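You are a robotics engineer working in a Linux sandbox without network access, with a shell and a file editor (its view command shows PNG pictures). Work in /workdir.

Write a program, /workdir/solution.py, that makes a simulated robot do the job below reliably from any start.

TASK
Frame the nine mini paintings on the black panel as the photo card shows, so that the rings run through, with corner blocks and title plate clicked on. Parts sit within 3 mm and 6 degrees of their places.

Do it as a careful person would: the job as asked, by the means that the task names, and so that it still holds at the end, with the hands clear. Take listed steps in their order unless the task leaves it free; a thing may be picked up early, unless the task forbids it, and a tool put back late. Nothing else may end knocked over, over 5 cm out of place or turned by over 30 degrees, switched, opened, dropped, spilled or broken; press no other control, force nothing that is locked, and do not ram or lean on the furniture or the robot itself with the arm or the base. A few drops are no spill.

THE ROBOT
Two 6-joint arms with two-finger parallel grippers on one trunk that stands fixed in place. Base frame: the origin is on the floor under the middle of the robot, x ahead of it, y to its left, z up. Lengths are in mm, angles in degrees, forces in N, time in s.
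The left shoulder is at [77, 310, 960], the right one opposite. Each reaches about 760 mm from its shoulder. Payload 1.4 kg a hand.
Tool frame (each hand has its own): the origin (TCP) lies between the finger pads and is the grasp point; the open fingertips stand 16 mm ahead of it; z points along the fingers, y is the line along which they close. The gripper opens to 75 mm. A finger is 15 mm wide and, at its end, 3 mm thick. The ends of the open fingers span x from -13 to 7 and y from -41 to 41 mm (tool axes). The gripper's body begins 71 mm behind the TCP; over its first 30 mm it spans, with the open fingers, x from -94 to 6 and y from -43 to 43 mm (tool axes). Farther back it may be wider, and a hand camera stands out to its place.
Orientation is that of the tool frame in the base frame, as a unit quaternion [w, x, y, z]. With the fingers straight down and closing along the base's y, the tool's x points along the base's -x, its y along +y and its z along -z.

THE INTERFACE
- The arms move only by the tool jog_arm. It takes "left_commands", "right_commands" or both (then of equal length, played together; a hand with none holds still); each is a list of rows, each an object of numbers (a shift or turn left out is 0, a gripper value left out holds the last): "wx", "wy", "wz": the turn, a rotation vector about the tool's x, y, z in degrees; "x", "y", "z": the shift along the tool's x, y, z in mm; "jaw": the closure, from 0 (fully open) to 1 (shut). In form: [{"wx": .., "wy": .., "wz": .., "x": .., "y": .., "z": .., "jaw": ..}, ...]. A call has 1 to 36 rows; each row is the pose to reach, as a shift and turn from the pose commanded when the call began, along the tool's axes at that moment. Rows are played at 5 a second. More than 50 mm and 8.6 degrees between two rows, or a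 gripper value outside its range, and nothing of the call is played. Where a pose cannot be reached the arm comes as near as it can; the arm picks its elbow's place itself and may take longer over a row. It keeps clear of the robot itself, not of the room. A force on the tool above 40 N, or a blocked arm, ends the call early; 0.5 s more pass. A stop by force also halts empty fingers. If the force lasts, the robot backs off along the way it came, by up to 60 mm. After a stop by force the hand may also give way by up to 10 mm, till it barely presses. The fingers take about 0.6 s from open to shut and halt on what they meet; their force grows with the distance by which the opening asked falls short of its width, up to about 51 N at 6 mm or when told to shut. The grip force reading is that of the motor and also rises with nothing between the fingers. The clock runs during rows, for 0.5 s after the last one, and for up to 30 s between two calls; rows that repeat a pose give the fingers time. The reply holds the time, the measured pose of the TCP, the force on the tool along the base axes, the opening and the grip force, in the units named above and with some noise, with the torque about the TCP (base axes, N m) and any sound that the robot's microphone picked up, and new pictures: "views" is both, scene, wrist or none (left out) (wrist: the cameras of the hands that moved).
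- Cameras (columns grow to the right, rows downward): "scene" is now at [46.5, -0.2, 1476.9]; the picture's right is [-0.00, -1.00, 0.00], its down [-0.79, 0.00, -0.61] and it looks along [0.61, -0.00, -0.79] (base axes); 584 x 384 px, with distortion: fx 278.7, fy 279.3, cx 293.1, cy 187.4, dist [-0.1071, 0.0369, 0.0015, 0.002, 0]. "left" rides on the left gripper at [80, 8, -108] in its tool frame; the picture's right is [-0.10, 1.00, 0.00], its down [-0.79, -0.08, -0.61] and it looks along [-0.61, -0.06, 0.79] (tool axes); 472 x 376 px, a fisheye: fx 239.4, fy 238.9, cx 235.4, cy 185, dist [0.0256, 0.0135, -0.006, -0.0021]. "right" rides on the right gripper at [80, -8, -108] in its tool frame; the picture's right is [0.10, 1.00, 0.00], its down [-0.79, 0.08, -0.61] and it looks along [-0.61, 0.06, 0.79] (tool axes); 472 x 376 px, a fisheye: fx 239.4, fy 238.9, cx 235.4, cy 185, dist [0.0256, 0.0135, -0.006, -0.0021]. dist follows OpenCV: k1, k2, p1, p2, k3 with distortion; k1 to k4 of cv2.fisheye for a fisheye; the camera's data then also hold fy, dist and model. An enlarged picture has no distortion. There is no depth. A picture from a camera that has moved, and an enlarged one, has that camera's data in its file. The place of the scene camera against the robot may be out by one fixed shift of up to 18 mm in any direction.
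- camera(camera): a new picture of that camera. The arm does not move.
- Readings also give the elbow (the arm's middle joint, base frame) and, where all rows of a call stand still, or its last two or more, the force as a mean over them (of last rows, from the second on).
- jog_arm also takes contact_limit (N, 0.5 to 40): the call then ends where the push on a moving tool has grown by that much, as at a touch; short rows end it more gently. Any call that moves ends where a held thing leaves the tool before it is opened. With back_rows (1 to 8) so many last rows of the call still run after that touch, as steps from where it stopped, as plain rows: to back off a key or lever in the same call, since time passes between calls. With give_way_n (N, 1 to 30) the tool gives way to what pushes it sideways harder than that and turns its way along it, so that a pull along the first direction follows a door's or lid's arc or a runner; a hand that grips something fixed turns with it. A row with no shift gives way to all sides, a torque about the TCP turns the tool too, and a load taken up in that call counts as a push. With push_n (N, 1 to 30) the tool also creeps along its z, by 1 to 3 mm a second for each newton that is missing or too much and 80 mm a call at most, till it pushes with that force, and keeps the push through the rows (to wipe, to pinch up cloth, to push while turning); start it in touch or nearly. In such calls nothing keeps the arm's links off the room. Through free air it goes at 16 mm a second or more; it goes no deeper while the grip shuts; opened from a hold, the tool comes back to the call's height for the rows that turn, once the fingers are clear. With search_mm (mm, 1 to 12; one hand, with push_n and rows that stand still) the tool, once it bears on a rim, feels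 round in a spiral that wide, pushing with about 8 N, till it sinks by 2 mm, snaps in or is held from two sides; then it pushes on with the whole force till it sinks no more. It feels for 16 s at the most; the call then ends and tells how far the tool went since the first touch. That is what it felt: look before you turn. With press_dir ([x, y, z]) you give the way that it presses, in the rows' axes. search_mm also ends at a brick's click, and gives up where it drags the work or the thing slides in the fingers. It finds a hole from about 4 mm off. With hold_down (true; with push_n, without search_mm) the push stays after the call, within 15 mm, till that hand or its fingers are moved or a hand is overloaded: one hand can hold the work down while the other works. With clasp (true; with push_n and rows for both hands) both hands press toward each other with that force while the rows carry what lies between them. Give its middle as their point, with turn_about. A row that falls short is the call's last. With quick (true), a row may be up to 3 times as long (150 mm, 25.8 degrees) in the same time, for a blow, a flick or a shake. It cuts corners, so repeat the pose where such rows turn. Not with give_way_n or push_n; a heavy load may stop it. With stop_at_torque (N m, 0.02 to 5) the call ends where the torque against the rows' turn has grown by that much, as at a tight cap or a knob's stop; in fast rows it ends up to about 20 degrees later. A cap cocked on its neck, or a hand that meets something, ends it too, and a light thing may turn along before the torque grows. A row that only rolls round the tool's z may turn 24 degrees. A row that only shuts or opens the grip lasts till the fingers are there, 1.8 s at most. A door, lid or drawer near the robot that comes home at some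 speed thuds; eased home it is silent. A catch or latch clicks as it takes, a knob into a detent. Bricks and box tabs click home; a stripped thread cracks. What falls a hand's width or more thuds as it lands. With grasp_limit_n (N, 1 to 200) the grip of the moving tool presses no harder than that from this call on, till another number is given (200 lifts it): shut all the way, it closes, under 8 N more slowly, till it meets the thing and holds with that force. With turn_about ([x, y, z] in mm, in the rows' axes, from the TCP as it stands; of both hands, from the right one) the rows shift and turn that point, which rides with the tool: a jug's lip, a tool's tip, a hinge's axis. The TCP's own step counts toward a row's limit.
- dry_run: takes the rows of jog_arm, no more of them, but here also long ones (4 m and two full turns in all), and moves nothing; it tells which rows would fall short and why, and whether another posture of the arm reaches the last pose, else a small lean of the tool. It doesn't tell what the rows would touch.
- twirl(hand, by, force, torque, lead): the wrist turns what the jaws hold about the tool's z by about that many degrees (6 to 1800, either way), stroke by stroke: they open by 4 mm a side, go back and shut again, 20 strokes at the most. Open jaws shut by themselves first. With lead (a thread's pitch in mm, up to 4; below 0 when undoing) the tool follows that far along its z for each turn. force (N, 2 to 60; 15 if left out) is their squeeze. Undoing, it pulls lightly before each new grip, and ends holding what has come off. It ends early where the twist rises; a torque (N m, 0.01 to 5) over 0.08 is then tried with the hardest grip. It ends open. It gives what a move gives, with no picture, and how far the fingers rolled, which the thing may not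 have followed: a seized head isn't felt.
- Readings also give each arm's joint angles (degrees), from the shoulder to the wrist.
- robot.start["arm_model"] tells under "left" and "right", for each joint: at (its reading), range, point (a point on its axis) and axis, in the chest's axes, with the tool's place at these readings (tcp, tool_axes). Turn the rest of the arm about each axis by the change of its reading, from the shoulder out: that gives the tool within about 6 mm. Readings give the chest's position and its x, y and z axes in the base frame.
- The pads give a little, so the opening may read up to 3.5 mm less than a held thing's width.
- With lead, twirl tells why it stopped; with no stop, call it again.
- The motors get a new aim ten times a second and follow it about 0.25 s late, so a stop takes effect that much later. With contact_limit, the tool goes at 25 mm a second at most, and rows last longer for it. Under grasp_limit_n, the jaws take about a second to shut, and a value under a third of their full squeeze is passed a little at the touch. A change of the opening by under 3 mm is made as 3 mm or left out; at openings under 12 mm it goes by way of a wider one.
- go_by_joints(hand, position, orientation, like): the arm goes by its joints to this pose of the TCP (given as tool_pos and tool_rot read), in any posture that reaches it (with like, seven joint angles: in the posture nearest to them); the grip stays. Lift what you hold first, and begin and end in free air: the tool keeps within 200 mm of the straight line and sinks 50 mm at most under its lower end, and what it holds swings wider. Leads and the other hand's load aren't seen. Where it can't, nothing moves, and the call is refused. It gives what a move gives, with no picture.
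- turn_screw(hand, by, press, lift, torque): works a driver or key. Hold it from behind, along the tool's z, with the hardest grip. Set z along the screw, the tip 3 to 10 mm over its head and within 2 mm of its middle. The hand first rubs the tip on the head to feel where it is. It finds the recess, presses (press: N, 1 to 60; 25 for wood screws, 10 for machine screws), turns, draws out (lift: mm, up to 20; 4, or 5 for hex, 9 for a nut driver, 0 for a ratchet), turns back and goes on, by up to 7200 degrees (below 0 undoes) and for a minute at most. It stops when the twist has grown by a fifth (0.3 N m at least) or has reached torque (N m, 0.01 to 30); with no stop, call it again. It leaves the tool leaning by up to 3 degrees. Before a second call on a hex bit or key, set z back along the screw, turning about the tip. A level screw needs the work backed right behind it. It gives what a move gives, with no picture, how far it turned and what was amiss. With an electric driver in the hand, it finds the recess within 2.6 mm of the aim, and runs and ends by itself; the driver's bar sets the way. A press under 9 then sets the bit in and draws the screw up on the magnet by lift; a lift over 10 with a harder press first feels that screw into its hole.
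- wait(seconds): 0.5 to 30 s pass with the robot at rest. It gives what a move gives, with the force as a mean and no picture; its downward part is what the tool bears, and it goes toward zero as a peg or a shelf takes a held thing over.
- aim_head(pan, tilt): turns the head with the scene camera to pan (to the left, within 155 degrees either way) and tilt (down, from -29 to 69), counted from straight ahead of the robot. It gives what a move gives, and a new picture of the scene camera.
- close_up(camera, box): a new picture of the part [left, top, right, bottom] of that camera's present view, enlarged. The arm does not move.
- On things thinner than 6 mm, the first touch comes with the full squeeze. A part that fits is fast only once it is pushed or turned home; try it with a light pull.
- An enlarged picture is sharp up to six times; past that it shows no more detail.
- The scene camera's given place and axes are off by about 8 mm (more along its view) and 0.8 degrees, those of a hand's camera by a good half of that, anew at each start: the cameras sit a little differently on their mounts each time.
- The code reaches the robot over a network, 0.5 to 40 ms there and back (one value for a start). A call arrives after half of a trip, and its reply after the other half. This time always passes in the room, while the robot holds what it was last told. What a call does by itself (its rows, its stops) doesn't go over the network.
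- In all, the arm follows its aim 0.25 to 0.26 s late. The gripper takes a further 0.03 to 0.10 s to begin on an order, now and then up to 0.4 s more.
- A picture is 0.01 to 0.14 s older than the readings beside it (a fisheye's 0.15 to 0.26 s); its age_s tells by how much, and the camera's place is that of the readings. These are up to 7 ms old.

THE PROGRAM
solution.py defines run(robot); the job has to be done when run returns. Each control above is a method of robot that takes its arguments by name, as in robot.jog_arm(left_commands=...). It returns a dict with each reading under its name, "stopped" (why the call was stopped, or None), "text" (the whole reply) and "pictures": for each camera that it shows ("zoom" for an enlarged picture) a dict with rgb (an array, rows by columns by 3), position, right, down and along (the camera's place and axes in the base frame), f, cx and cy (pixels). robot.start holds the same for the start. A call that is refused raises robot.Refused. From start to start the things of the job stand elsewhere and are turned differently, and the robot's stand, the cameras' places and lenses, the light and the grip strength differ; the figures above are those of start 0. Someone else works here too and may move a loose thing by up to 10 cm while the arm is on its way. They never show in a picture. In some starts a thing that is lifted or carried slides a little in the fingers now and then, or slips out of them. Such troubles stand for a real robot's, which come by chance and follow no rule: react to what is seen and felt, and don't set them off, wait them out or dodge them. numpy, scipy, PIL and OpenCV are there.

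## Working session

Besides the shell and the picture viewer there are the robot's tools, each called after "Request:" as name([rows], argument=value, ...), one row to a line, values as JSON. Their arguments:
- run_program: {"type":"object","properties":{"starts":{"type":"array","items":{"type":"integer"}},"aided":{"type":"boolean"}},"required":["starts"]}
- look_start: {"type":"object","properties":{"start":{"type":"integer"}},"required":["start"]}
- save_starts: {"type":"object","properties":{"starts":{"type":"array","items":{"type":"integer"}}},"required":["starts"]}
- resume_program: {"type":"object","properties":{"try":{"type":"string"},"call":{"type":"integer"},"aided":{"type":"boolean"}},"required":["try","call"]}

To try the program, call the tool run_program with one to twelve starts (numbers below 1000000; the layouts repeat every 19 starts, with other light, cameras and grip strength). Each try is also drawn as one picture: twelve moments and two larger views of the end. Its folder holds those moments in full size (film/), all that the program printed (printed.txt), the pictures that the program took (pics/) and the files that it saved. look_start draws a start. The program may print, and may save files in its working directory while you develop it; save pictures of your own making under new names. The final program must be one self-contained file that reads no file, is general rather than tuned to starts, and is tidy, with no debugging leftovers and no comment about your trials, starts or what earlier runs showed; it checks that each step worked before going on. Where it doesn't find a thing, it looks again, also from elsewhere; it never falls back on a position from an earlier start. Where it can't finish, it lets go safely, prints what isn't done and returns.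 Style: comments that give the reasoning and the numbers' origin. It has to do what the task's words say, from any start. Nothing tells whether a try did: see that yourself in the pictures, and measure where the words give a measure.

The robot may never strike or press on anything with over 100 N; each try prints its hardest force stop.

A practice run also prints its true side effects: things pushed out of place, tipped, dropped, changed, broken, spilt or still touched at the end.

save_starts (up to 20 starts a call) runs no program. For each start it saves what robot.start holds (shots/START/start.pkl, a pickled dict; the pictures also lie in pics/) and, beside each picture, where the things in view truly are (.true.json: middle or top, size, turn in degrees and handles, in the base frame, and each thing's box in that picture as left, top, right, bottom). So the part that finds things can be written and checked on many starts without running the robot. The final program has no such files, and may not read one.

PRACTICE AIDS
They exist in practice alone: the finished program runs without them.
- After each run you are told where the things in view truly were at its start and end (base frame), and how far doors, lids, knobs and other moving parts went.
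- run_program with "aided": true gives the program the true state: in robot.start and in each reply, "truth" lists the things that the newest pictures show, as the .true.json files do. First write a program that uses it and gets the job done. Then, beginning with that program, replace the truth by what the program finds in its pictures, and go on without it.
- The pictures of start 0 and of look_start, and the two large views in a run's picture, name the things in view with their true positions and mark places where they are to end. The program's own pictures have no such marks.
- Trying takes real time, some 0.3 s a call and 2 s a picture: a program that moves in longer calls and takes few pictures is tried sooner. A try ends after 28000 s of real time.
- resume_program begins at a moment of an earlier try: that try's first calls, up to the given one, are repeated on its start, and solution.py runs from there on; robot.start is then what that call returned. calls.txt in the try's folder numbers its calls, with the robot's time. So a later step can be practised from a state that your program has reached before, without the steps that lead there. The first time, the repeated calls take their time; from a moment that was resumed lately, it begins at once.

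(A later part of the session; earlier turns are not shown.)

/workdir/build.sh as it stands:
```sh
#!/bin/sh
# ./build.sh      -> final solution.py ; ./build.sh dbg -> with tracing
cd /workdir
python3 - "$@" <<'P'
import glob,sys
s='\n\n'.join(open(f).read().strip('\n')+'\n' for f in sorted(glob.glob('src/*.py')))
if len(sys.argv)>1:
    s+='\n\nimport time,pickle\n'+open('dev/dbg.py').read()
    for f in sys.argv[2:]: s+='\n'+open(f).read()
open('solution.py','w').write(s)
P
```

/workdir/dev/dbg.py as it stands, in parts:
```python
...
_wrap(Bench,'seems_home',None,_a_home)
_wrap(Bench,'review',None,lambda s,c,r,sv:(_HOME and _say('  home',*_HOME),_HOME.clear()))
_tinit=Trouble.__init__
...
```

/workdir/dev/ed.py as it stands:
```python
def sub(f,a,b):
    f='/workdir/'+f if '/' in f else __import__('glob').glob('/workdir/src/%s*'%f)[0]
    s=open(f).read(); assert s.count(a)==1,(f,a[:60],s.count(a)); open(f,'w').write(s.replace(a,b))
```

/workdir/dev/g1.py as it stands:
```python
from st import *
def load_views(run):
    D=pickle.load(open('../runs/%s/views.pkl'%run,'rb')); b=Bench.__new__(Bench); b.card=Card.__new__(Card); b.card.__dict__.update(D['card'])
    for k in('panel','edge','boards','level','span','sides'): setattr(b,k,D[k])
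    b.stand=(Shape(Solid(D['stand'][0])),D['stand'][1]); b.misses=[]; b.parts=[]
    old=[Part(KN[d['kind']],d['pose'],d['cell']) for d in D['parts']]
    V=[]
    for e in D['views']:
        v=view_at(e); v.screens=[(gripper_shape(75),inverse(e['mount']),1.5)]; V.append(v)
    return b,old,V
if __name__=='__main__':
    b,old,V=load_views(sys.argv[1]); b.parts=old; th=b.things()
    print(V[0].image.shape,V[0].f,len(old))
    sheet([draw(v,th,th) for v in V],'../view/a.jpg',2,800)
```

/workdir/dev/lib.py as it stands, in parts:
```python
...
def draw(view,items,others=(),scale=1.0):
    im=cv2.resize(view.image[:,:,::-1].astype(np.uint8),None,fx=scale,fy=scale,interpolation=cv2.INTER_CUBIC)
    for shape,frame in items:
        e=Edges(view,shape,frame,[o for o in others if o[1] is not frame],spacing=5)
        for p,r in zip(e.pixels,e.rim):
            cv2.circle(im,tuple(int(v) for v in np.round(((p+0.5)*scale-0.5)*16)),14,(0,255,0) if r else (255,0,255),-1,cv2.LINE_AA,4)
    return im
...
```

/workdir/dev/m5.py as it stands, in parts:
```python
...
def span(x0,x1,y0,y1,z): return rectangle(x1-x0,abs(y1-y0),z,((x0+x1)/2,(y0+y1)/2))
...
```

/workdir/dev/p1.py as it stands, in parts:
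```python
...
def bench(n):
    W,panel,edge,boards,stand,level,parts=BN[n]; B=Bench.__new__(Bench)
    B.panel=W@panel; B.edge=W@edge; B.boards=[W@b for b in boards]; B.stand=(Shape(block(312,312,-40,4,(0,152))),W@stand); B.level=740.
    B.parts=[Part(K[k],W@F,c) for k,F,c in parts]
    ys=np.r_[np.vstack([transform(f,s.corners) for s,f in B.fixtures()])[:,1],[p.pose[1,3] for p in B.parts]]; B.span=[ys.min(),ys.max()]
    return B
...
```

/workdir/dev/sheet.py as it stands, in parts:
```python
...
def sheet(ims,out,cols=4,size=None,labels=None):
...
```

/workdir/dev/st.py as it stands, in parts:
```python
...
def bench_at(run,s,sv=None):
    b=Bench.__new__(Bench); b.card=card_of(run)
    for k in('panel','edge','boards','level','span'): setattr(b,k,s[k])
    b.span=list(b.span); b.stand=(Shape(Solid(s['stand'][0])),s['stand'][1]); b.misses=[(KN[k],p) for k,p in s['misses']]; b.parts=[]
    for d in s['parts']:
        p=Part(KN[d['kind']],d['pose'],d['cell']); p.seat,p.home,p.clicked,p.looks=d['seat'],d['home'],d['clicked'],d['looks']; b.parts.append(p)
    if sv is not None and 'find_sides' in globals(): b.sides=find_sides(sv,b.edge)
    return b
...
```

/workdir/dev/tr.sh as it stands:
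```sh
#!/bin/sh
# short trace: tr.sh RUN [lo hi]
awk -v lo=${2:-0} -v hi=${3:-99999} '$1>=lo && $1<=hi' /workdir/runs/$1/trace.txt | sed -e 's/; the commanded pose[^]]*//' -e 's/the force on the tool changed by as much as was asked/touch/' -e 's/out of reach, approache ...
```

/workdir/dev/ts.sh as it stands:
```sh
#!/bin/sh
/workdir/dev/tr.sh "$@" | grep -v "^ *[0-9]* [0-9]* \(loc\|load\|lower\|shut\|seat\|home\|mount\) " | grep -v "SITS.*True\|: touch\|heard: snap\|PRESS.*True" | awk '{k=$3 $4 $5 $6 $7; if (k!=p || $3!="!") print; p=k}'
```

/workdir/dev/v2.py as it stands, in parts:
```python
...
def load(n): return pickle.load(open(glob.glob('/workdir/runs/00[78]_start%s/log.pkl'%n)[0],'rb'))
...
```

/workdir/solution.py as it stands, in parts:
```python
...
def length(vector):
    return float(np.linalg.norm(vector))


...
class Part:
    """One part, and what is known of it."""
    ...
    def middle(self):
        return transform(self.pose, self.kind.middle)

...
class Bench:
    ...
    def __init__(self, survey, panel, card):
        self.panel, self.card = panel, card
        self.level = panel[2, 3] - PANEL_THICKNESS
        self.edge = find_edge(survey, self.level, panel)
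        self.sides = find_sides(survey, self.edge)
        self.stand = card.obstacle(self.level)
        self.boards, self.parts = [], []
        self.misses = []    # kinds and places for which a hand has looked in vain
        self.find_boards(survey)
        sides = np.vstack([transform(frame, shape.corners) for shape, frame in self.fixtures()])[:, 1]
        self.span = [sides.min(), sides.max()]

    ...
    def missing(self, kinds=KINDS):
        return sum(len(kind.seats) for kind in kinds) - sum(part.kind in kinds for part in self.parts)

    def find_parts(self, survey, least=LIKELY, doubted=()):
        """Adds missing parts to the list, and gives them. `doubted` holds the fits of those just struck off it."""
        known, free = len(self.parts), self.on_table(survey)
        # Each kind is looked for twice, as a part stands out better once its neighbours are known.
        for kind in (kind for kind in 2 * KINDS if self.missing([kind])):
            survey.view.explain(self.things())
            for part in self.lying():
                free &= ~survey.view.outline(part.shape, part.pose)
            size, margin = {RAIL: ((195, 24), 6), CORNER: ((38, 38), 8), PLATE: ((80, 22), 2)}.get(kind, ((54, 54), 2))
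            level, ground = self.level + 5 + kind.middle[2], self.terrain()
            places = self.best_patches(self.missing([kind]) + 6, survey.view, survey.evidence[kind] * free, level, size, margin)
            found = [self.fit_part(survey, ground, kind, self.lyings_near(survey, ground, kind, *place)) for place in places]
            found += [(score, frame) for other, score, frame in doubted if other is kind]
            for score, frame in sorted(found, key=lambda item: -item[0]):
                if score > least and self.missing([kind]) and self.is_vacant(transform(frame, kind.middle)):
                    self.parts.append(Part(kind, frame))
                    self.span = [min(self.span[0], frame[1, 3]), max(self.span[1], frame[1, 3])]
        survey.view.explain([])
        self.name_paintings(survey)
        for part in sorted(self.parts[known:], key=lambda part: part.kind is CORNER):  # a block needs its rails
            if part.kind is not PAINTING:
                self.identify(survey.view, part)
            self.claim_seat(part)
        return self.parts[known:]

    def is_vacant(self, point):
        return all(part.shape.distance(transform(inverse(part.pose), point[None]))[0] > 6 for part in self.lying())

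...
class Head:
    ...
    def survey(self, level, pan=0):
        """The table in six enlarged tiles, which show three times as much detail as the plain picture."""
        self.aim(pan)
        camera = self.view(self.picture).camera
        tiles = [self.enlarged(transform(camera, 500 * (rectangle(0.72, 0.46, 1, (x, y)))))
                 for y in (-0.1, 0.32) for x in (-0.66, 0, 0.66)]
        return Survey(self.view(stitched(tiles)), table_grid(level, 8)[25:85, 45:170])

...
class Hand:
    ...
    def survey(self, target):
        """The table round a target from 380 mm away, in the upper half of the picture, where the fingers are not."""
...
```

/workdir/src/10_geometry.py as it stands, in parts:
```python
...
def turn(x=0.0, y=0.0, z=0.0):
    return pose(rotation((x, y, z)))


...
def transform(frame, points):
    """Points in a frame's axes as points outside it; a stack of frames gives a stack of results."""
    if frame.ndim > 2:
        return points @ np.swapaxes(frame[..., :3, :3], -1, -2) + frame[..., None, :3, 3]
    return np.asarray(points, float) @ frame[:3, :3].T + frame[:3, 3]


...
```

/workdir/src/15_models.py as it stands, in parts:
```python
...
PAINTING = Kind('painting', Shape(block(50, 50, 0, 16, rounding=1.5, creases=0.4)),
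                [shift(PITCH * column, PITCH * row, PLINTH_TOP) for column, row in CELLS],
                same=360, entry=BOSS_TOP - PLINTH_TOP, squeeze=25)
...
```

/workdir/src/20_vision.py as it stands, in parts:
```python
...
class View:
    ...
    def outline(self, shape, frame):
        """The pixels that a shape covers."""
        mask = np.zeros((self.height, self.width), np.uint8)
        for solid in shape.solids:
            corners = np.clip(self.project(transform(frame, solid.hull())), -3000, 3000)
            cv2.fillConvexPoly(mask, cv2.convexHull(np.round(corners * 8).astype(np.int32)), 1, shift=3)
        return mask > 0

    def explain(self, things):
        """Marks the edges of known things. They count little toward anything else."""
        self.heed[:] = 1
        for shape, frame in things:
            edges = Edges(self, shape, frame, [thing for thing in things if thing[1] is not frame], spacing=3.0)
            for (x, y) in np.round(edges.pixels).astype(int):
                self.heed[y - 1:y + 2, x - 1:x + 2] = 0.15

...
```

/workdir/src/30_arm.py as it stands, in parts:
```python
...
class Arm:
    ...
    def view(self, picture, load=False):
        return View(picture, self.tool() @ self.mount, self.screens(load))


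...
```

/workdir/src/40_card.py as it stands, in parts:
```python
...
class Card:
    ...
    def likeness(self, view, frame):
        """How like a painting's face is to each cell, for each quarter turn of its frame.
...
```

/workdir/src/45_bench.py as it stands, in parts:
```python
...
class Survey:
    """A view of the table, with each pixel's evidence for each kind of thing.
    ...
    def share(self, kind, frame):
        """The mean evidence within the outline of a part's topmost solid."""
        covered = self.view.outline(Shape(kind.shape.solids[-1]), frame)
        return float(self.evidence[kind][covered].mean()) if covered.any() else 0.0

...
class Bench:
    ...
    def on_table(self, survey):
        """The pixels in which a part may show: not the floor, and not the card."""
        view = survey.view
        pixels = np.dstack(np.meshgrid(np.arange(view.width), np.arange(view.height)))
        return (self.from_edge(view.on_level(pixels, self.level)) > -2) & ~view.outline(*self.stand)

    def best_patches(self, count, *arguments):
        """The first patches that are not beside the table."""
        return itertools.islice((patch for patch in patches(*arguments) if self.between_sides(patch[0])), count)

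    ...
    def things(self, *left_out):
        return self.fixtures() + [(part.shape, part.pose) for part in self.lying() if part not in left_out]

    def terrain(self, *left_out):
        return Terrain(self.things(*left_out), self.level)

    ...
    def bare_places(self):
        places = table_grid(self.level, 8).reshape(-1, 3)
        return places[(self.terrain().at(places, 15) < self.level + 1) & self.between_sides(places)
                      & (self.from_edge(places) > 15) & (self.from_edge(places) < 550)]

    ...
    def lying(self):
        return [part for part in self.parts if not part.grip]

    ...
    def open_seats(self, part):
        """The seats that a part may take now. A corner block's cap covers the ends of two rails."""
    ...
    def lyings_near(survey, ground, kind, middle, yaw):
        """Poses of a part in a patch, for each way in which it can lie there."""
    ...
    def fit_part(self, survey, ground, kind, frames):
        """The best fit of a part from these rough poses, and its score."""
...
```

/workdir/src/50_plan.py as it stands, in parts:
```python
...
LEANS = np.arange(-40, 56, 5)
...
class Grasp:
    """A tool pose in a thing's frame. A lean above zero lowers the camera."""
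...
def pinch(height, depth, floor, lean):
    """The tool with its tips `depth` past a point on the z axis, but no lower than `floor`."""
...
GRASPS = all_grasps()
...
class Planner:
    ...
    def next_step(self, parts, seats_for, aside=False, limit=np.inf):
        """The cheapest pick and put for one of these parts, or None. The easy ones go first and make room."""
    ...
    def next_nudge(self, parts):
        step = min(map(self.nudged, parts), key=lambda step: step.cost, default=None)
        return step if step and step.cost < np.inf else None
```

Request:
run_program(starts=[42,51,54,55])

```text
start 42: the program crashed; ended at 409 s after 330 calls; force stops 0; side effects: none; picture: runs/025_start42/film.png
truly, at the start (base frame, mm): backing panel middle [568.0, -60.0, 754.0], turned -90.0 degrees; mini painting middle [370.0, -18.0, 748.0], turned -153.0 degrees; mini painting middle [521.0, 111.0, 755.0], turned 12.0 degrees; mini painting middle [416.0, 229.0, 757.0], turned -163.0 degrees; mini painting middle [620.0, 396.0, 754.0], turned 12.0 degrees; mini painting middle [576.0, 241.0, 757.0], turned 107.0 degrees; mini painting middle [391.0, 407.0, 753.0], turned 31.0 degrees; mini painting middle [500.0, 474.0, 748.0], turned 32.0 degrees; mini painting middle [355.0, 116.0, 755.0], turned 141.0 degrees; mini painting middle [503.0, 217.0, 757.0], turned -95.0 degrees; frame rail middle [428.0, -207.0, 750.0], turned -180.0 degrees; frame rail middle [603.0, -304.0, 762.0], turned -175.0 degrees; frame rail middle [520.0, -353.0, 762.0], turned 1.0 degrees; frame rail middle [521.0, -403.0, 762.0], turned 1.0 degrees; corner block middle [494.0, -599.0, 757.0], turned -38.0 degrees; corner block middle [390.0, -281.0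, 766.0], turned -28.0 degrees
truly, at the end (base frame, mm): backing panel middle [424.0, -61.0, 754.0], turned -91.0 degrees; mini painting middle [443.0, 157.0, 757.0], turned 0.0 degrees; mini painting middle [521.0, 111.0, 755.0], turned 12.0 degrees; mini painting middle [416.0, 229.0, 757.0], turned -163.0 degrees; mini painting middle [620.0, 396.0, 754.0], turned 12.0 degrees; mini painting middle [576.0, 241.0, 757.0], turned 107.0 degrees; mini painting middle [391.0, 407.0, 753.0], turned 31.0 degrees; mini painting middle [500.0, 474.0, 748.0], turned 32.0 degrees; mini painting middle [355.0, 116.0, 755.0], turned 141.0 degrees; mini painting middle [503.0, 217.0, 757.0], turned -95.0 degrees; frame rail middle [428.0, -207.0, 750.0], turned -180.0 degrees; frame rail middle [441.0, 50.0, 765.0], turned 179.0 degrees; frame rail middle [329.0, -60.0, 765.0], turned 90.0 degrees; frame rail middle [439.0, -172.0, 765.0], turned 0.0 degrees; corner block middle [494.0, -599.0, 757.0], turned -38.0 degrees; corner block middle [330.0, 51.0, 770.0], turned -89.0 degrees
Traceback (most recent call last):
  File "solution.py", line 2680, in run
    try: _run(Rec(robot))
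         ~~~~^^^^^^^^^^^^
  File "solution.py", line 2588, in run
    Job(robot).run()
    ~~~~~~~~~~~~~~^^
  File "solution.py", line 2581, in run
    self.work()
    ~~~~~~~~~^^
  File "solution.py", line 2553, in work
    self.look_over(Bench.LIKELY)
    ~~~~~~~~~~~~~~^^^^^^^^^^^^^^
  File "solution.py", line 2439, in look_over
    self.bench.review(self.head.survey(self.bench.level), least)
    ~~~~~~~~~~~~~~~~~^^^^^^^^^^^^^^^^^^^^^^^^^^^^^^^^^^^^^^^^^^^
  File "solution.py", line 2632, in f
    if after: after(s,c,r,*a,**k)
              ~~~~~^^^^^^^^^^^^^^
TypeError: <lambda>() takes 4 positional arguments but 5 were given

start 51: the program crashed; ended at 203 s after 190 calls; force stops 0; side effects: none; picture: runs/025_start51/film.png
truly, at the start (base frame, mm): backing panel middle [568.0, -10.0, 754.0], turned -90.0 degrees; mini painting middle [326.0, 259.0, 754.0], turned 94.0 degrees; mini painting middle [626.0, 277.0, 757.0], turned -52.0 degrees; mini painting middle [599.0, 173.0, 757.0], turned 141.0 degrees; mini painting middle [357.0, 354.0, 757.0], turned -69.0 degrees; mini painting middle [467.0, 177.0, 757.0], turned 32.0 degrees; mini painting middle [437.0, 510.0, 748.0], turned -43.0 degrees; mini painting middle [536.0, 503.0, 748.0], turned -116.0 degrees; mini painting middle [364.0, 143.0, 756.0], turned -53.0 degrees; mini painting middle [492.0, 276.0, 757.0], turned 92.0 degrees; frame rail middle [533.0, -210.0, 762.0], turned 0.0 degrees; frame rail middle [533.0, -260.0, 762.0], turned 0.0 degrees; frame rail middle [533.0, -310.0, 762.0], turned 0.0 degrees; frame rail middle [533.0, -360.0, 762.0], turned 0.0 degrees; corner block middle [420.0, -493.0, 755.0], turned 83.0 degrees; corner block middle [727.0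, -444.0, 757.0], turned 174.0 degrees
truly, at the end (base frame, mm): backing panel middle [434.0, -12.0, 754.0], turned -90.0 degrees; mini painting middle [326.0, 259.0, 754.0], turned 94.0 degrees; mini painting middle [626.0, 277.0, 757.0], turned -52.0 degrees; mini painting middle [599.0, 173.0, 757.0], turned 141.0 degrees; mini painting middle [357.0, 354.0, 757.0], turned -69.0 degrees; mini painting middle [467.0, 177.0, 757.0], turned 32.0 degrees; mini painting middle [437.0, 510.0, 748.0], turned -43.0 degrees; mini painting middle [536.0, 503.0, 748.0], turned -116.0 degrees; mini painting middle [375.0, -11.0, 771.0], turned -90.0 degrees; mini painting middle [492.0, 276.0, 757.0], turned 92.0 degrees; frame rail middle [533.0, -210.0, 762.0], turned 0.0 degrees; frame rail middle [450.0, -122.0, 765.0], turned 0.0 degrees; frame rail middle [533.0, -310.0, 762.0], turned 0.0 degrees; frame rail middle [339.0, -11.0, 765.0], turned 90.0 degrees; corner block middle [420.0, -493.0, 755.0], turned 83.0 degrees; corner block middle [727.0, -444.0, 757.0], turned 174.0 degrees
Traceback (most recent call last):
  File "solution.py", line 2680, in run
    try: _run(Rec(robot))
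         ~~~~^^^^^^^^^^^^
  File "solution.py", line 2588, in run
    Job(robot).run()
    ~~~~~~~~~~~~~~^^
  File "solution.py", line 2581, in run
    self.work()
    ~~~~~~~~~^^
  File "solution.py", line 2553, in work
    self.look_over(Bench.LIKELY)
    ~~~~~~~~~~~~~~^^^^^^^^^^^^^^
  File "solution.py", line 2439, in look_over
    self.bench.review(self.head.survey(self.bench.level), least)
    ~~~~~~~~~~~~~~~~~^^^^^^^^^^^^^^^^^^^^^^^^^^^^^^^^^^^^^^^^^^^
  File "solution.py", line 2632, in f
    if after: after(s,c,r,*a,**k)
              ~~~~~^^^^^^^^^^^^^^
TypeError: <lambda>() takes 4 positional arguments but 5 were given

start 54: the program crashed; ended at 310 s after 257 calls; force stops 0; side effects: none; picture: runs/025_start54/film.png
truly, at the start (base frame, mm): backing panel middle [534.0, 17.0, 754.0], turned -91.0 degrees; mini painting middle [525.0, 539.0, 748.0], turned 84.0 degrees; mini painting middle [415.0, 525.0, 748.0], turned -24.0 degrees; mini painting middle [450.0, 212.0, 755.0], turned 90.0 degrees; mini painting middle [534.0, 259.0, 757.0], turned 16.0 degrees; mini painting middle [366.0, 251.0, 757.0], turned -80.0 degrees; mini painting middle [631.0, 490.0, 755.0], turned -145.0 degrees; mini painting middle [689.0, 194.0, 748.0], turned 6.0 degrees; mini painting middle [363.0, 418.0, 757.0], turned -32.0 degrees; mini painting middle [493.0, 350.0, 757.0], turned 92.0 degrees; frame rail middle [516.0, -181.0, 762.0], turned -13.0 degrees; frame rail middle [568.0, -468.0, 758.0], turned 79.0 degrees; frame rail middle [536.0, -260.0, 762.0], turned 0.0 degrees; frame rail middle [536.0, -310.0, 762.0], turned 0.0 degrees; corner block middle [338.0, -84.0, 757.0], turned 10.0 degrees; corner block middle [320.0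, -356.0, 757.0], turned -87.0 degrees
truly, at the end (base frame, mm): backing panel middle [428.0, 17.0, 754.0], turned -91.0 degrees; mini painting middle [525.0, 539.0, 748.0], turned 84.0 degrees; mini painting middle [415.0, 525.0, 748.0], turned -24.0 degrees; mini painting middle [450.0, 212.0, 755.0], turned 90.0 degrees; mini painting middle [534.0, 259.0, 757.0], turned 16.0 degrees; mini painting middle [366.0, 251.0, 757.0], turned -80.0 degrees; mini painting middle [631.0, 490.0, 755.0], turned -145.0 degrees; mini painting middle [689.0, 194.0, 748.0], turned 6.0 degrees; mini painting middle [363.0, 418.0, 757.0], turned -32.0 degrees; mini painting middle [493.0, 350.0, 757.0], turned 92.0 degrees; frame rail middle [443.0, -94.0, 765.0], turned -1.0 degrees; frame rail middle [568.0, -468.0, 758.0], turned 79.0 degrees; frame rail middle [536.0, -260.0, 762.0], turned 0.0 degrees; frame rail middle [333.0, 19.0, 765.0], turned 89.0 degrees; corner block middle [434.0, 295.0, 766.0], turned 0.0 degrees; corner block middle [332.0, -92.0, 770.0], turned 89.0 degrees
Traceback (most recent call last):
  File "solution.py", line 2680, in run
    try: _run(Rec(robot))
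         ~~~~^^^^^^^^^^^^
  File "solution.py", line 2588, in run
    Job(robot).run()
    ~~~~~~~~~~~~~~^^
  File "solution.py", line 2581, in run
    self.work()
    ~~~~~~~~~^^
  File "solution.py", line 2553, in work
    self.look_over(Bench.LIKELY)
    ~~~~~~~~~~~~~~^^^^^^^^^^^^^^
  File "solution.py", line 2439, in look_over
    self.bench.review(self.head.survey(self.bench.level), least)
    ~~~~~~~~~~~~~~~~~^^^^^^^^^^^^^^^^^^^^^^^^^^^^^^^^^^^^^^^^^^^
  File "solution.py", line 2632, in f
    if after: after(s,c,r,*a,**k)
              ~~~~~^^^^^^^^^^^^^^
TypeError: <lambda>() takes 4 positional arguments but 5 were given

start 55: the program crashed; ended at 327 s after 276 calls; force stops 0; side effects: none; picture: runs/025_start55/film.png
truly, at the start (base frame, mm): backing panel middle [568.0, 140.0, 754.0], turned -90.0 degrees; mini painting middle [331.0, 439.0, 755.0], turned 147.0 degrees; mini painting middle [689.0, 546.0, 748.0], turned -5.0 degrees; mini painting middle [345.0, 592.0, 754.0], turned 84.0 degrees; mini painting middle [446.0, 618.0, 748.0], turned -20.0 degrees; mini painting middle [599.0, 322.0, 757.0], turned -110.0 degrees; mini painting middle [585.0, 625.0, 748.0], turned -9.0 degrees; mini painting middle [449.0, 335.0, 757.0], turned 47.0 degrees; mini painting middle [752.0, 339.0, 748.0], turned -38.0 degrees; mini painting middle [512.0, 447.0, 757.0], turned 93.0 degrees; frame rail middle [419.0, -27.0, 762.0], turned 171.0 degrees; frame rail middle [522.0, -88.0, 762.0], turned -3.0 degrees; frame rail middle [520.0, -138.0, 762.0], turned -3.0 degrees; frame rail middle [518.0, -187.0, 762.0], turned -3.0 degrees; corner block middle [396.0, -346.0, 757.0], turned 73.0 degrees; corner block middle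 [679.0, -32.0, 755.0], turned 174.0 degrees
truly, at the end (base frame, mm): backing panel middle [423.0, 142.0, 754.0], turned -90.0 degrees; mini painting middle [331.0, 439.0, 755.0], turned 147.0 degrees; mini painting middle [689.0, 546.0, 748.0], turned -5.0 degrees; mini painting middle [345.0, 592.0, 754.0], turned 84.0 degrees; mini painting middle [446.0, 618.0, 748.0], turned -20.0 degrees; mini painting middle [599.0, 322.0, 757.0], turned -110.0 degrees; mini painting middle [585.0, 625.0, 748.0], turned -9.0 degrees; mini painting middle [449.0, 335.0, 757.0], turned 47.0 degrees; mini painting middle [752.0, 339.0, 748.0], turned -38.0 degrees; mini painting middle [512.0, 447.0, 757.0], turned 93.0 degrees; frame rail middle [328.0, 141.0, 765.0], turned 90.0 degrees; frame rail middle [438.0, 253.0, 765.0], turned 0.0 degrees; frame rail middle [520.0, -138.0, 762.0], turned -3.0 degrees; frame rail middle [440.0, 31.0, 765.0], turned 0.0 degrees; corner block middle [329.0, 30.0, 770.0], turned 91.0 degrees; corner block middle [679.0, -32.0, 755.0], turned 174.0 degrees
Traceback (most recent call last):
  File "solution.py", line 2680, in run
    try: _run(Rec(robot))
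         ~~~~^^^^^^^^^^^^
  File "solution.py", line 2588, in run
    Job(robot).run()
    ~~~~~~~~~~~~~~^^
  File "solution.py", line 2581, in run
    self.work()
    ~~~~~~~~~^^
  File "solution.py", line 2553, in work
    self.look_over(Bench.LIKELY)
    ~~~~~~~~~~~~~~^^^^^^^^^^^^^^
  File "solution.py", line 2439, in look_over
    self.bench.review(self.head.survey(self.bench.level), least)
    ~~~~~~~~~~~~~~~~~^^^^^^^^^^^^^^^^^^^^^^^^^^^^^^^^^^^^^^^^^^^
  File "solution.py", line 2632, in f
    if after: after(s,c,r,*a,**k)
              ~~~~~^^^^^^^^^^^^^^
TypeError: <lambda>() takes 4 positional arguments but 5 were given
```

```bash
cd /workdir && python3 - <<'E'
import sys; sys.path.insert(0,'dev')
from ed import sub
sub('dev/dbg.py',"lambda s,c,r,sv:(_HOME","lambda s,c,r,sv,*a:(_HOME")
E
dev/ts.sh 025_start42; dev/ts.sh 025_start51; dev/tr.sh 025_start51 120 190 | tail -40
```

```text
 11 7 holes -0.23
 11 7 survey 17 new 17 panel [576.7 -62.3 765.9] -90.1 edge [291.7 -62.3 754.3]
 36 52 survey 17 new [] panel [576.9 -62.4 765.9] -90.2 edge [291.7 -62.3 754.3]
 41 61 survey 17 new [] panel [576.9 -62.4 765.9] -90.2 edge [291.7 -62.3 754.3]
 46 70 survey 17 new [] panel [576.9 -62.4 765.9] -90.2 edge [291.7 -62.3 754.3]
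 51 79 survey 17 new [] panel [576.9 -62.4 765.9] -90.2 edge [291.7 -62.3 754.3]
 57 92 survey 17 new [] panel [576.9 -62.4 765.9] -90.2 edge [291.7 -62.3 754.3]
 62 100 survey 17 new [] panel [576.9 -62.4 765.9] -90.2 edge [291.7 -62.3 754.3]
 67 107 survey 17 new [] panel [576.9 -62.4 765.9] -90.2 edge [291.7 -62.3 754.3]
 72 115 survey 17 new [] panel [576.9 -62.4 765.9] -90.2 edge [291.7 -62.3 754.3]
 72 115 STEP title plate [ 334.2 -113.5 754.3] right cost 1.3 lean 0 seat 0 [ 0. -145. 0.]
 111 161 STEP rail [ 511.7 -355.3 763.3] right cost 1.4 lean 0 seat 2 [ -0. -111. 0.]
 141 191 STEP rail [ 512.9 -405.4 763.3] right cost 1.8 lean 10 seat 3 [111. -0. 0.]
 174 222 STEP corner block [ 338.7 -498.2 763.3] right cost 0.1 lean 0 seat 3 [ 111. -111. 0.]
 207 260 STEP rail [ 595.1 -306.4 763.3] right cost 6.9 lean 30 seat 1 [-111. 0. 0.]
 234 288 STEP corner block [ 381.8 -283.1 763.3] right cost 2.0 lean 20 seat 2 [-111. -111. 0.]
 278 332 STEP painting 1 [361.9 -19.6 754.3] left cost 4.0 lean 0 seat None [435. 155. 763.3]
 296 366 STEP rail [ 419.2 -196.4 764.3] right cost 4.3 lean 0 seat None [ 435. -532. 764.3]
 300 375 holes -0.05
 300 375 identify changed rail
 300 375 SLIDE right [577.5 -60.7 765.9] to [427.5 -60.7 765.9]
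 330 409 survey 17 new [] panel [432.7 -63. 765.9] -90.6 edge [291.7 -62.3 754.3]
 330 409 Traceback (most recent call last):
 330 409 END
 11 6 identify changed title plate
 11 6 survey 18 new 18 panel [576.7 -15.2 777.1] -90.1 edge [291.7 -15.2 765.5]
 30 43 STEP rail [ 524.3 -365.2 774.5] right cost 1.5 lean 5 seat 2 [ -0. -111. 0.]
 63 73 STEP rail [ 524.5 -265.3 774.5] right cost 2.8 lean 15 seat 3 [111. -0. 0.]
 90 101 STEP corner block [358.8 -51.3 765.5] right cost 0.1 lean 0 seat 3 [ 111. -111. 0.]
 127 140 STEP painting 8 [357. 140.6 772.7] right cost 3.8 lean 20 seat 7 [ 0. -64. 7.5]
 154 168 SLIDE right [577.2 -13.8 777.1] to [427.6 -13.8 777.1]
 190 203 survey 18 new [] panel [442.5 -16.5 777.1] -90.4 edge [291.7 -15.2 765.5]
 190 203 Traceback (most recent call last):
 190 203 END
 121 132 loc panel s0.71 n251/1 arm [ 0.1 0.5 -0.4 -0.2 0.1 -0. ] thing [-0. -0.1 0. 0. -0. 0. ]
 121 132 SITS corner block True s0.71 n112/3 0.71[ 0.1 -0.8 2.3 -0.2 -0.1 -0.4] 0.37[-0.1 0.6 2.4 -0.7 0.3 -0.3] 0.30[-0. -0.1 8.7 -3. -0.5 -0.2]
 124 135 loc panel s0.66 n443/4 arm [-0.8 0.1 -0. 0.3 -0.3 0.3] thing [ 0.2 -0. -0. -0. 0. -0.1]
 126 138 ! ['heard: snap']
 127 140 PRESS corner block True
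 127 140 STEP painting 8 [357. 140.6 772.7] right cost 3.8 lean 20 seat 7 [ 0. -64. 7.5]
 130 144 loc pain s0.81 n155/16 arm [-0.6 -1.2 -1.2 -0.2 0.1 0. ] thing [ 0. 2. 3. 3.7 1.7 -0.2]
 133 147 loc pain s0.81 n167/4 arm [ 0. -0.1 -0.1 -0. 0. 0. ] thing [-0.4 0.7 3. 3.7 2.4 -0.1]
 134 149 lower short 1.1 F [-0.8 0. 0.8]
 135 151 shut 50 49.6
 138 153 load s0.75 n170/9 [ 0.3 0.1 -0.5 0.1 1.1 -0. ] w 49.6
 141 158 load s0.80 n86/9 [-0. 0. -0. 0. 0. 0.] w 49.6
 141 158 loc panel s0.75 n903/1 arm [ 0.7 -0.6 -1.3 0.1 0.1 -0.2] thing [-0.1 0.1 0. -0. -0. 0. ]
 141 158 seat [ 1.3 1.6 36. -0.1 0.2 -0.3] zmax 36.1
 144 160 load s0.72 n75/9 [-0. -0. -0. -0. -0. -0.] w 49.6
 144 160 loc panel s0.75 n735/1 arm [ 0.1 -0.3 -0.2 0.1 -0. -0. ] thing [-0.1 0.1 0. -0. 0. -0. ]
 144 160 seat [ 1.6 0.1 12.7 -0.1 0.3 -0.3] zmax 12.8
 147 162 load s0.70 n75/9 [-0. -0. -0. -0. -0. 0.] w 49.6
 147 162 loc panel s0.72 n739/1 arm [-0.1 0.2 0.1 -0. -0.1 0. ] thing [ 0.1 -0.1 -0. 0. 0. -0. ]
 147 162 seat [-0.2 0.6 13.2 -0. -0. -0.2] zmax 13.3
 148 163 lower short 1.8 F [-0.9 0.2 0. ]
 150 164 load s0.92 n50/9 [-0.4 -0.1 0. 0. 0.4 -0. ] w 49.6
 150 164 loc panel s0.73 n655/1 arm [-0.2 -0. -0.1 0.1 -0.1 -0. ] thing [ 0.1 0. 0. -0. 0. 0. ]
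 150 164 seat [ 0.1 0.3 0.7 -0.4 -0.1 -0.1] zmax 0.8
 154 168 loc panel s0.72 n812/1 arm [ 0.1 -0.1 -1.3 -0.1 0. -0. ] thing [-0. 0. 0. 0. 0. 0.]
 154 168 SITS painting 8 True s0.93 n70/3 0.93[ 0.2 -0.2 0.5 -0.3 0.1 -0.4] 0.59[ 0.5 0.3 3.7 0.2 -5. 0.7] 0.30[ 0.4 0.9 7.9 -0.5 0.2 -0. ]
 154 168 SLIDE right [577.2 -13.8 777.1] to [427.6 -13.8 777.1]
 157 171 loc panel s0.71 n949/1 arm [-0.3 0.3 1. 0.1 0. -0.1] thing [ 0.1 -0.1 -0. -0. -0. 0. ]
 160 173 loc panel s0.73 n838/1 arm [-0.1 -0.1 -0.1 0.1 0.2 0.1] thing [ 0. 0. 0. -0. -0. -0.]
 163 175 loc panel s0.74 n832/1 arm [-0.2 0.2 -0.7 -0. 0.1 0. ] thing [ 0.1 -0.2 0. 0. -0. 0. ]
 166 177 loc panel s0.75 n821/1 arm [-0.4 0.5 -0.3 -0. 0.1 0.1] thing [ 0.2 -0.3 0. 0. -0. -0. ]
 167 178 lower short 0.9 F [-0.9 -0.8 -0.6]
 168 180 shut 50 49.2
 190 203 survey 18 new [] panel [442.5 -16.5 777.1] -90.4 edge [291.7 -15.2 765.5]
 190 203 Traceback (most recent call last):
 190 203 END
```

```bash
cd /workdir/dev && python3 - <<'E'
from ed import sub
sub('70',"""        def clearing(parts):
            return planner.next_step(parts, bench.open_seats, aside=True) or planner.next_nudge(parts)
""","""        def seats_on_the_way(part):  # the pads stay bare till the panel has been drawn in by one of them
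            return [] if sweep and part.kind is PAINTING else bench.open_seats(part)

        def clearing(parts):
            return planner.next_step(parts, seats_on_the_way, aside=True) or planner.next_nudge(parts)
""")
sub('70',"""        for cell, seat in enumerate(PAINTING.seats):
            if any(part.cell == cell and part.seat is not None for part in bench.parts):
                grasps = [grasp for grasp in GRASPS[PAINTING] if grasp.cost == 0]
            else:
                grasps = [Grasp(turn(z=yaw) @ pinch(-3, 4, -6.5, lean), 41.4, lean) for yaw in range(0, 360, 90)
                          for lean in LEANS]
""","""        grasps = [Grasp(turn(z=yaw) @ pinch(-3, 4, -6.5, lean), 41.4, lean) for yaw in range(0, 360, 90) for lean in LEANS]
        for seat in PAINTING.seats:  # a painting on a pad leaves the fingers no room
""")
sub('60',"Draws the panel along by a pad or a painting at `frame`.","Draws the panel along by the pad at `frame`.")
E
cat > g4.py <<'E'
from g1 import *
b,old,V=load_views('023_start42'); b.parts=old; ims=[]
for i in (2,3):
    v=V[i]; sv=Survey(v,b.bare_places()); free=b.on_table(sv)
    for part in b.lying(): free&=~sv.view.outline(part.shape,part.pose)
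    g=b.terrain(); v.explain(b.things()); kind=PAINTING; fs=[]
    for m,yaw in b.best_patches(7,v,sv.evidence[kind]*free,b.level+5+8,(54,54),2):
        s,f=b.fit_part(sv,g,kind,b.lyings_near(sv,g,kind,m,yaw)); print(i,m,s,f is not None and transform(f,kind.middle),f is not None and (sv.share(kind,f),b.card.likeness(v,f).max()))
        if s>.3: fs.append((kind.shape,f))
    ims+=[draw(v,fs),cv2.cvtColor(np.uint8(255*sv.evidence[kind]*free),cv2.COLOR_GRAY2BGR)]
sheet(ims,'../view/a.jpg',2,780)
E
python3 g4.py
```

```text
2 [ 700.   -230.    767.31] 0.2032034744707304 [ 663.21 -193.26  773.54] (0.8992499113082886, np.float32(0.15114833))
2 [595.   155.   767.31] 0.22239167007432792 [599.64 149.67 771.3 ] (0.6060365438461304, np.float32(0.39992553))
2 [ 650.   -210.    767.31] 0.25417580194823053 [ 631.61 -221.53  768.46] (0.41303232312202454, np.float32(0.3373836))
2 [520.   -85.   767.31] 0.08672593212931753 [526.14 -38.72 790.34] (0.09654131531715393, np.float32(0.29914778))
2 [585.   -80.   767.31] 0.2556070712585108 [576.46 -37.46 790.32] (0.18817339837551117, np.float32(0.20740497))
2 [710.   170.   767.31] 0.0738129285507375 [741.42 152.08 762.33] (0.6287564039230347, np.float32(0.27714688))
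2 [550.   120.   767.31] 0.6022764830234213 [517.82 110.49 770.47] (0.28476929664611816, np.float32(0.7399309))
3 [520.    95.   767.31] 0.616501241123956 [515.41 108.92 769.2 ] (0.2255139946937561, np.float32(0.23387155))
3 [715.   185.   767.31] 0.08075790580536749 [748.75 177.85 762.34] (0.26536110043525696, np.float32(0.2449876))
3 [595.   160.   767.31] 0.17096540086034276 [594.95 160.87 771.31] (0.26921048760414124, np.float32(0.23050417))
3 [605.   295.   767.31] 0.12708646270613003 [596.96 295.58 771.33] (0.21724072098731995, np.float32(0.1487857))
3 [650.   240.   767.31] 0.11059971477788046 [628.5  262.19 769.33] (0.2941190302371979, np.float32(0.46493077))
3 [545.   310.   767.31] 0.07912214131348269 [541.06 286.36 781.98] (0.09669759124517441, np.float32(0.36266994))
3 [495.   290.   767.31] 0.03620276198927447 [495.3  267.21 781.55] (0.054859038442373276, np.float32(0.32827884))
```

View /workdir/view/a.jpg

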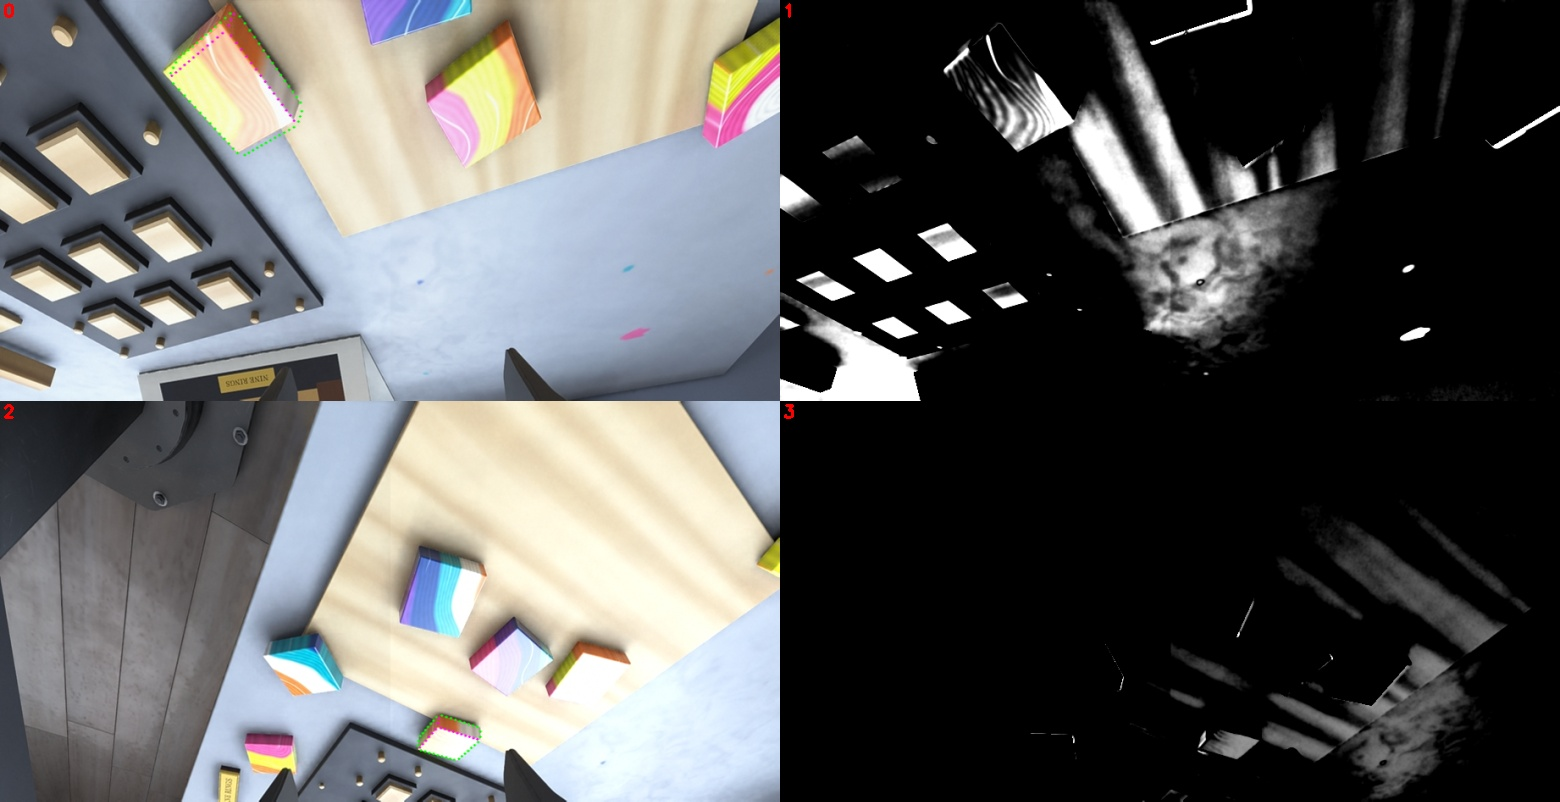

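```bash
cd /workdir/dev && python3 - <<'E'
from ed import sub
sub('45',"""                if score > least and self.missing([kind]) and self.is_vacant(transform(frame, kind.middle)):
                    self.parts.append(Part(kind, frame))
                    self.span = [min(self.span[0], frame[1, 3]), max(self.span[1], frame[1, 3])]
""","""                middle = transform(frame, kind.middle)
                if (score > self.POSSIBLE and self.missing([kind]) and self.is_vacant(middle)
                        and (score > least or self.seen_twice(kind, middle, survey.view.camera[:3, 3]))):
                    self.parts.append(Part(kind, frame))
                    self.span = [min(self.span[0], middle[1]), max(self.span[1], middle[1])]
""")
sub('45',"""    def is_vacant(self, point):""","""    def seen_twice(self, kind, middle, eye):
        \"\"\"Notes a faint fit, and tells whether it was also seen from elsewhere. Chance edges line up from one place only.\"\"\"
        self.hints.append((kind, middle, eye))
        return any(other is kind and length(place - middle) < 8 and length(origin - eye) > 100
                   for other, place, origin in self.hints)

    def is_vacant(self, point):""")
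sub('45',"""        self.misses = []    # kinds and places for which a hand has looked in vain
""","""        self.misses = []    # kinds and places for which a hand has looked in vain
        self.hints = []     # kinds and places of faint fits, and from where they were seen
""")
sub('dev/g1.py',"b.misses=[]; b.parts=[]","b.misses=[]; b.hints=[]; b.parts=[]")
sub('dev/st.py',"b.span=list(b.span);","b.hints=[]; b.span=list(b.span);")
E
cd .. && ./build.sh dbg && cat > dev/replay2.py <<'E'
"""replay2.py RUN: plays a run's replies to the present solution.py until the calls differ; catches crashes early"""
import sys,os,pickle,json,glob,cv2,numpy as np,tempfile
run=sys.argv[1]; D='/workdir/runs/'+run
L=pickle.load(open(D+'/log.pkl','rb'))['log']
N=sorted((os.path.basename(f)[:-5] for f in glob.glob(D+'/pics/*.json') if 'true' not in f),key=lambda s:int(s.split('_')[0]))
def pic(n):
    p=json.load(open(D+'/pics/%s.json'%n)); p['rgb']=np.ascontiguousarray(cv2.imread(D+'/pics/%s.png'%n)[:,:,::-1]); return p
n=int(run.split('start')[1])
class Stop(BaseException): pass
class Fake:
    class Refused(Exception): pass
    def __init__(s):
        s.start=pickle.load(open('/workdir/shots/%d/start.pkl'%n,'rb')); s.i=0; s.p=3
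    def __getattr__(s,name):
        def f(**k):
            if s.i>=len(L) or L[s.i]['name']!=name: print(run,'diverged',s.i,len(L)); raise Stop
            r=dict(L[s.i]['reply']); s.i+=1
            if name in('aim_head','camera','close_up'):
                r['pictures']={'zoom' if name=='close_up' else 'scene':pic(N[s.p])}; s.p+=1
            return r
        return f
os.makedirs('/tmp/rp_'+run,exist_ok=True); os.chdir('/tmp/rp_'+run)
G={}; exec(open('/workdir/solution.py').read(),G); R=Fake()
try: G['run'](R)
except Stop: pass
E
ls shots | tr '\n' ' '; python3 dev/replay2.py 025_start42; grep survey /tmp/rp_025_start42/trace.txt | cut -c1-100
```

```text
0 1 10 1000 1001 1002 1003 1004 1005 1006 1007 1008 1009 1010 1011 1012 1013 1014 1015 1016 1017 1018 1019 1020 1021 1022 1023 1024 1025 1026 1027 1028 1029 1030 1031 1032 1033 1034 1035 1036 1037 1038 1039 1040 1041 1042 1043 1044 1045 1046 1047 1048 1049 1050 1051 1052 1053 1054 1055 1056 1057 1058 1059 11 12 13 14 15 16 17 18 2 3 38 39 4 40 42 44 46 47 48 49 5 50 52 57 6 7 8 9 Looking again: the title plate is not where it was
025_start42 diverged 55 330
025_start42 diverged 55 330
  11     7 survey 17 new 17 panel [576.7 -62.3 765.9] -90.1 edge [291.7 -62.3 754.3]
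  36    52 survey 17 new [] panel [576.9 -62.4 765.9] -90.2 edge [291.7 -62.3 754.3]
  41    61 survey 17 new [] panel [576.9 -62.4 765.9] -90.2 edge [291.7 -62.3 754.3]
  46    70 survey 17 new [] panel [576.9 -62.4 765.9] -90.2 edge [291.7 -62.3 754.3]
  51    79 survey 18 new ['painting 2'] panel [576.9 -62.4 765.9] -90.2 edge [291.7 -62.3 754.3]
```

Request:
save_starts(starts=[54])

```text
shots/54: start.pkl, pics/000_scene.true.json, pics/000_right.true.json, pics/000_left.true.json
```

```bash
cd /workdir && python3 dev/replay2.py 025_start54; tail -5 /tmp/rp_025_start54/trace.txt | cut -c1-200
```

```text
025_start54 diverged 257 257
025_start54 diverged 257 257
 238   290   shut 41.4 41.9
 257   310 survey 18 new [] panel [445.2  15.9 766.3] -90.9 edge [300.5  15.1 754.7]
 257   310   home ti0:0.85/0.2/0.1 co3:0.76/0.8/1.5 ra3:0.94/3.1/0.1!! ra2:0.82/0.4/0.1
 257   310 REVISIT rail 3
 257   310 END real 23
```

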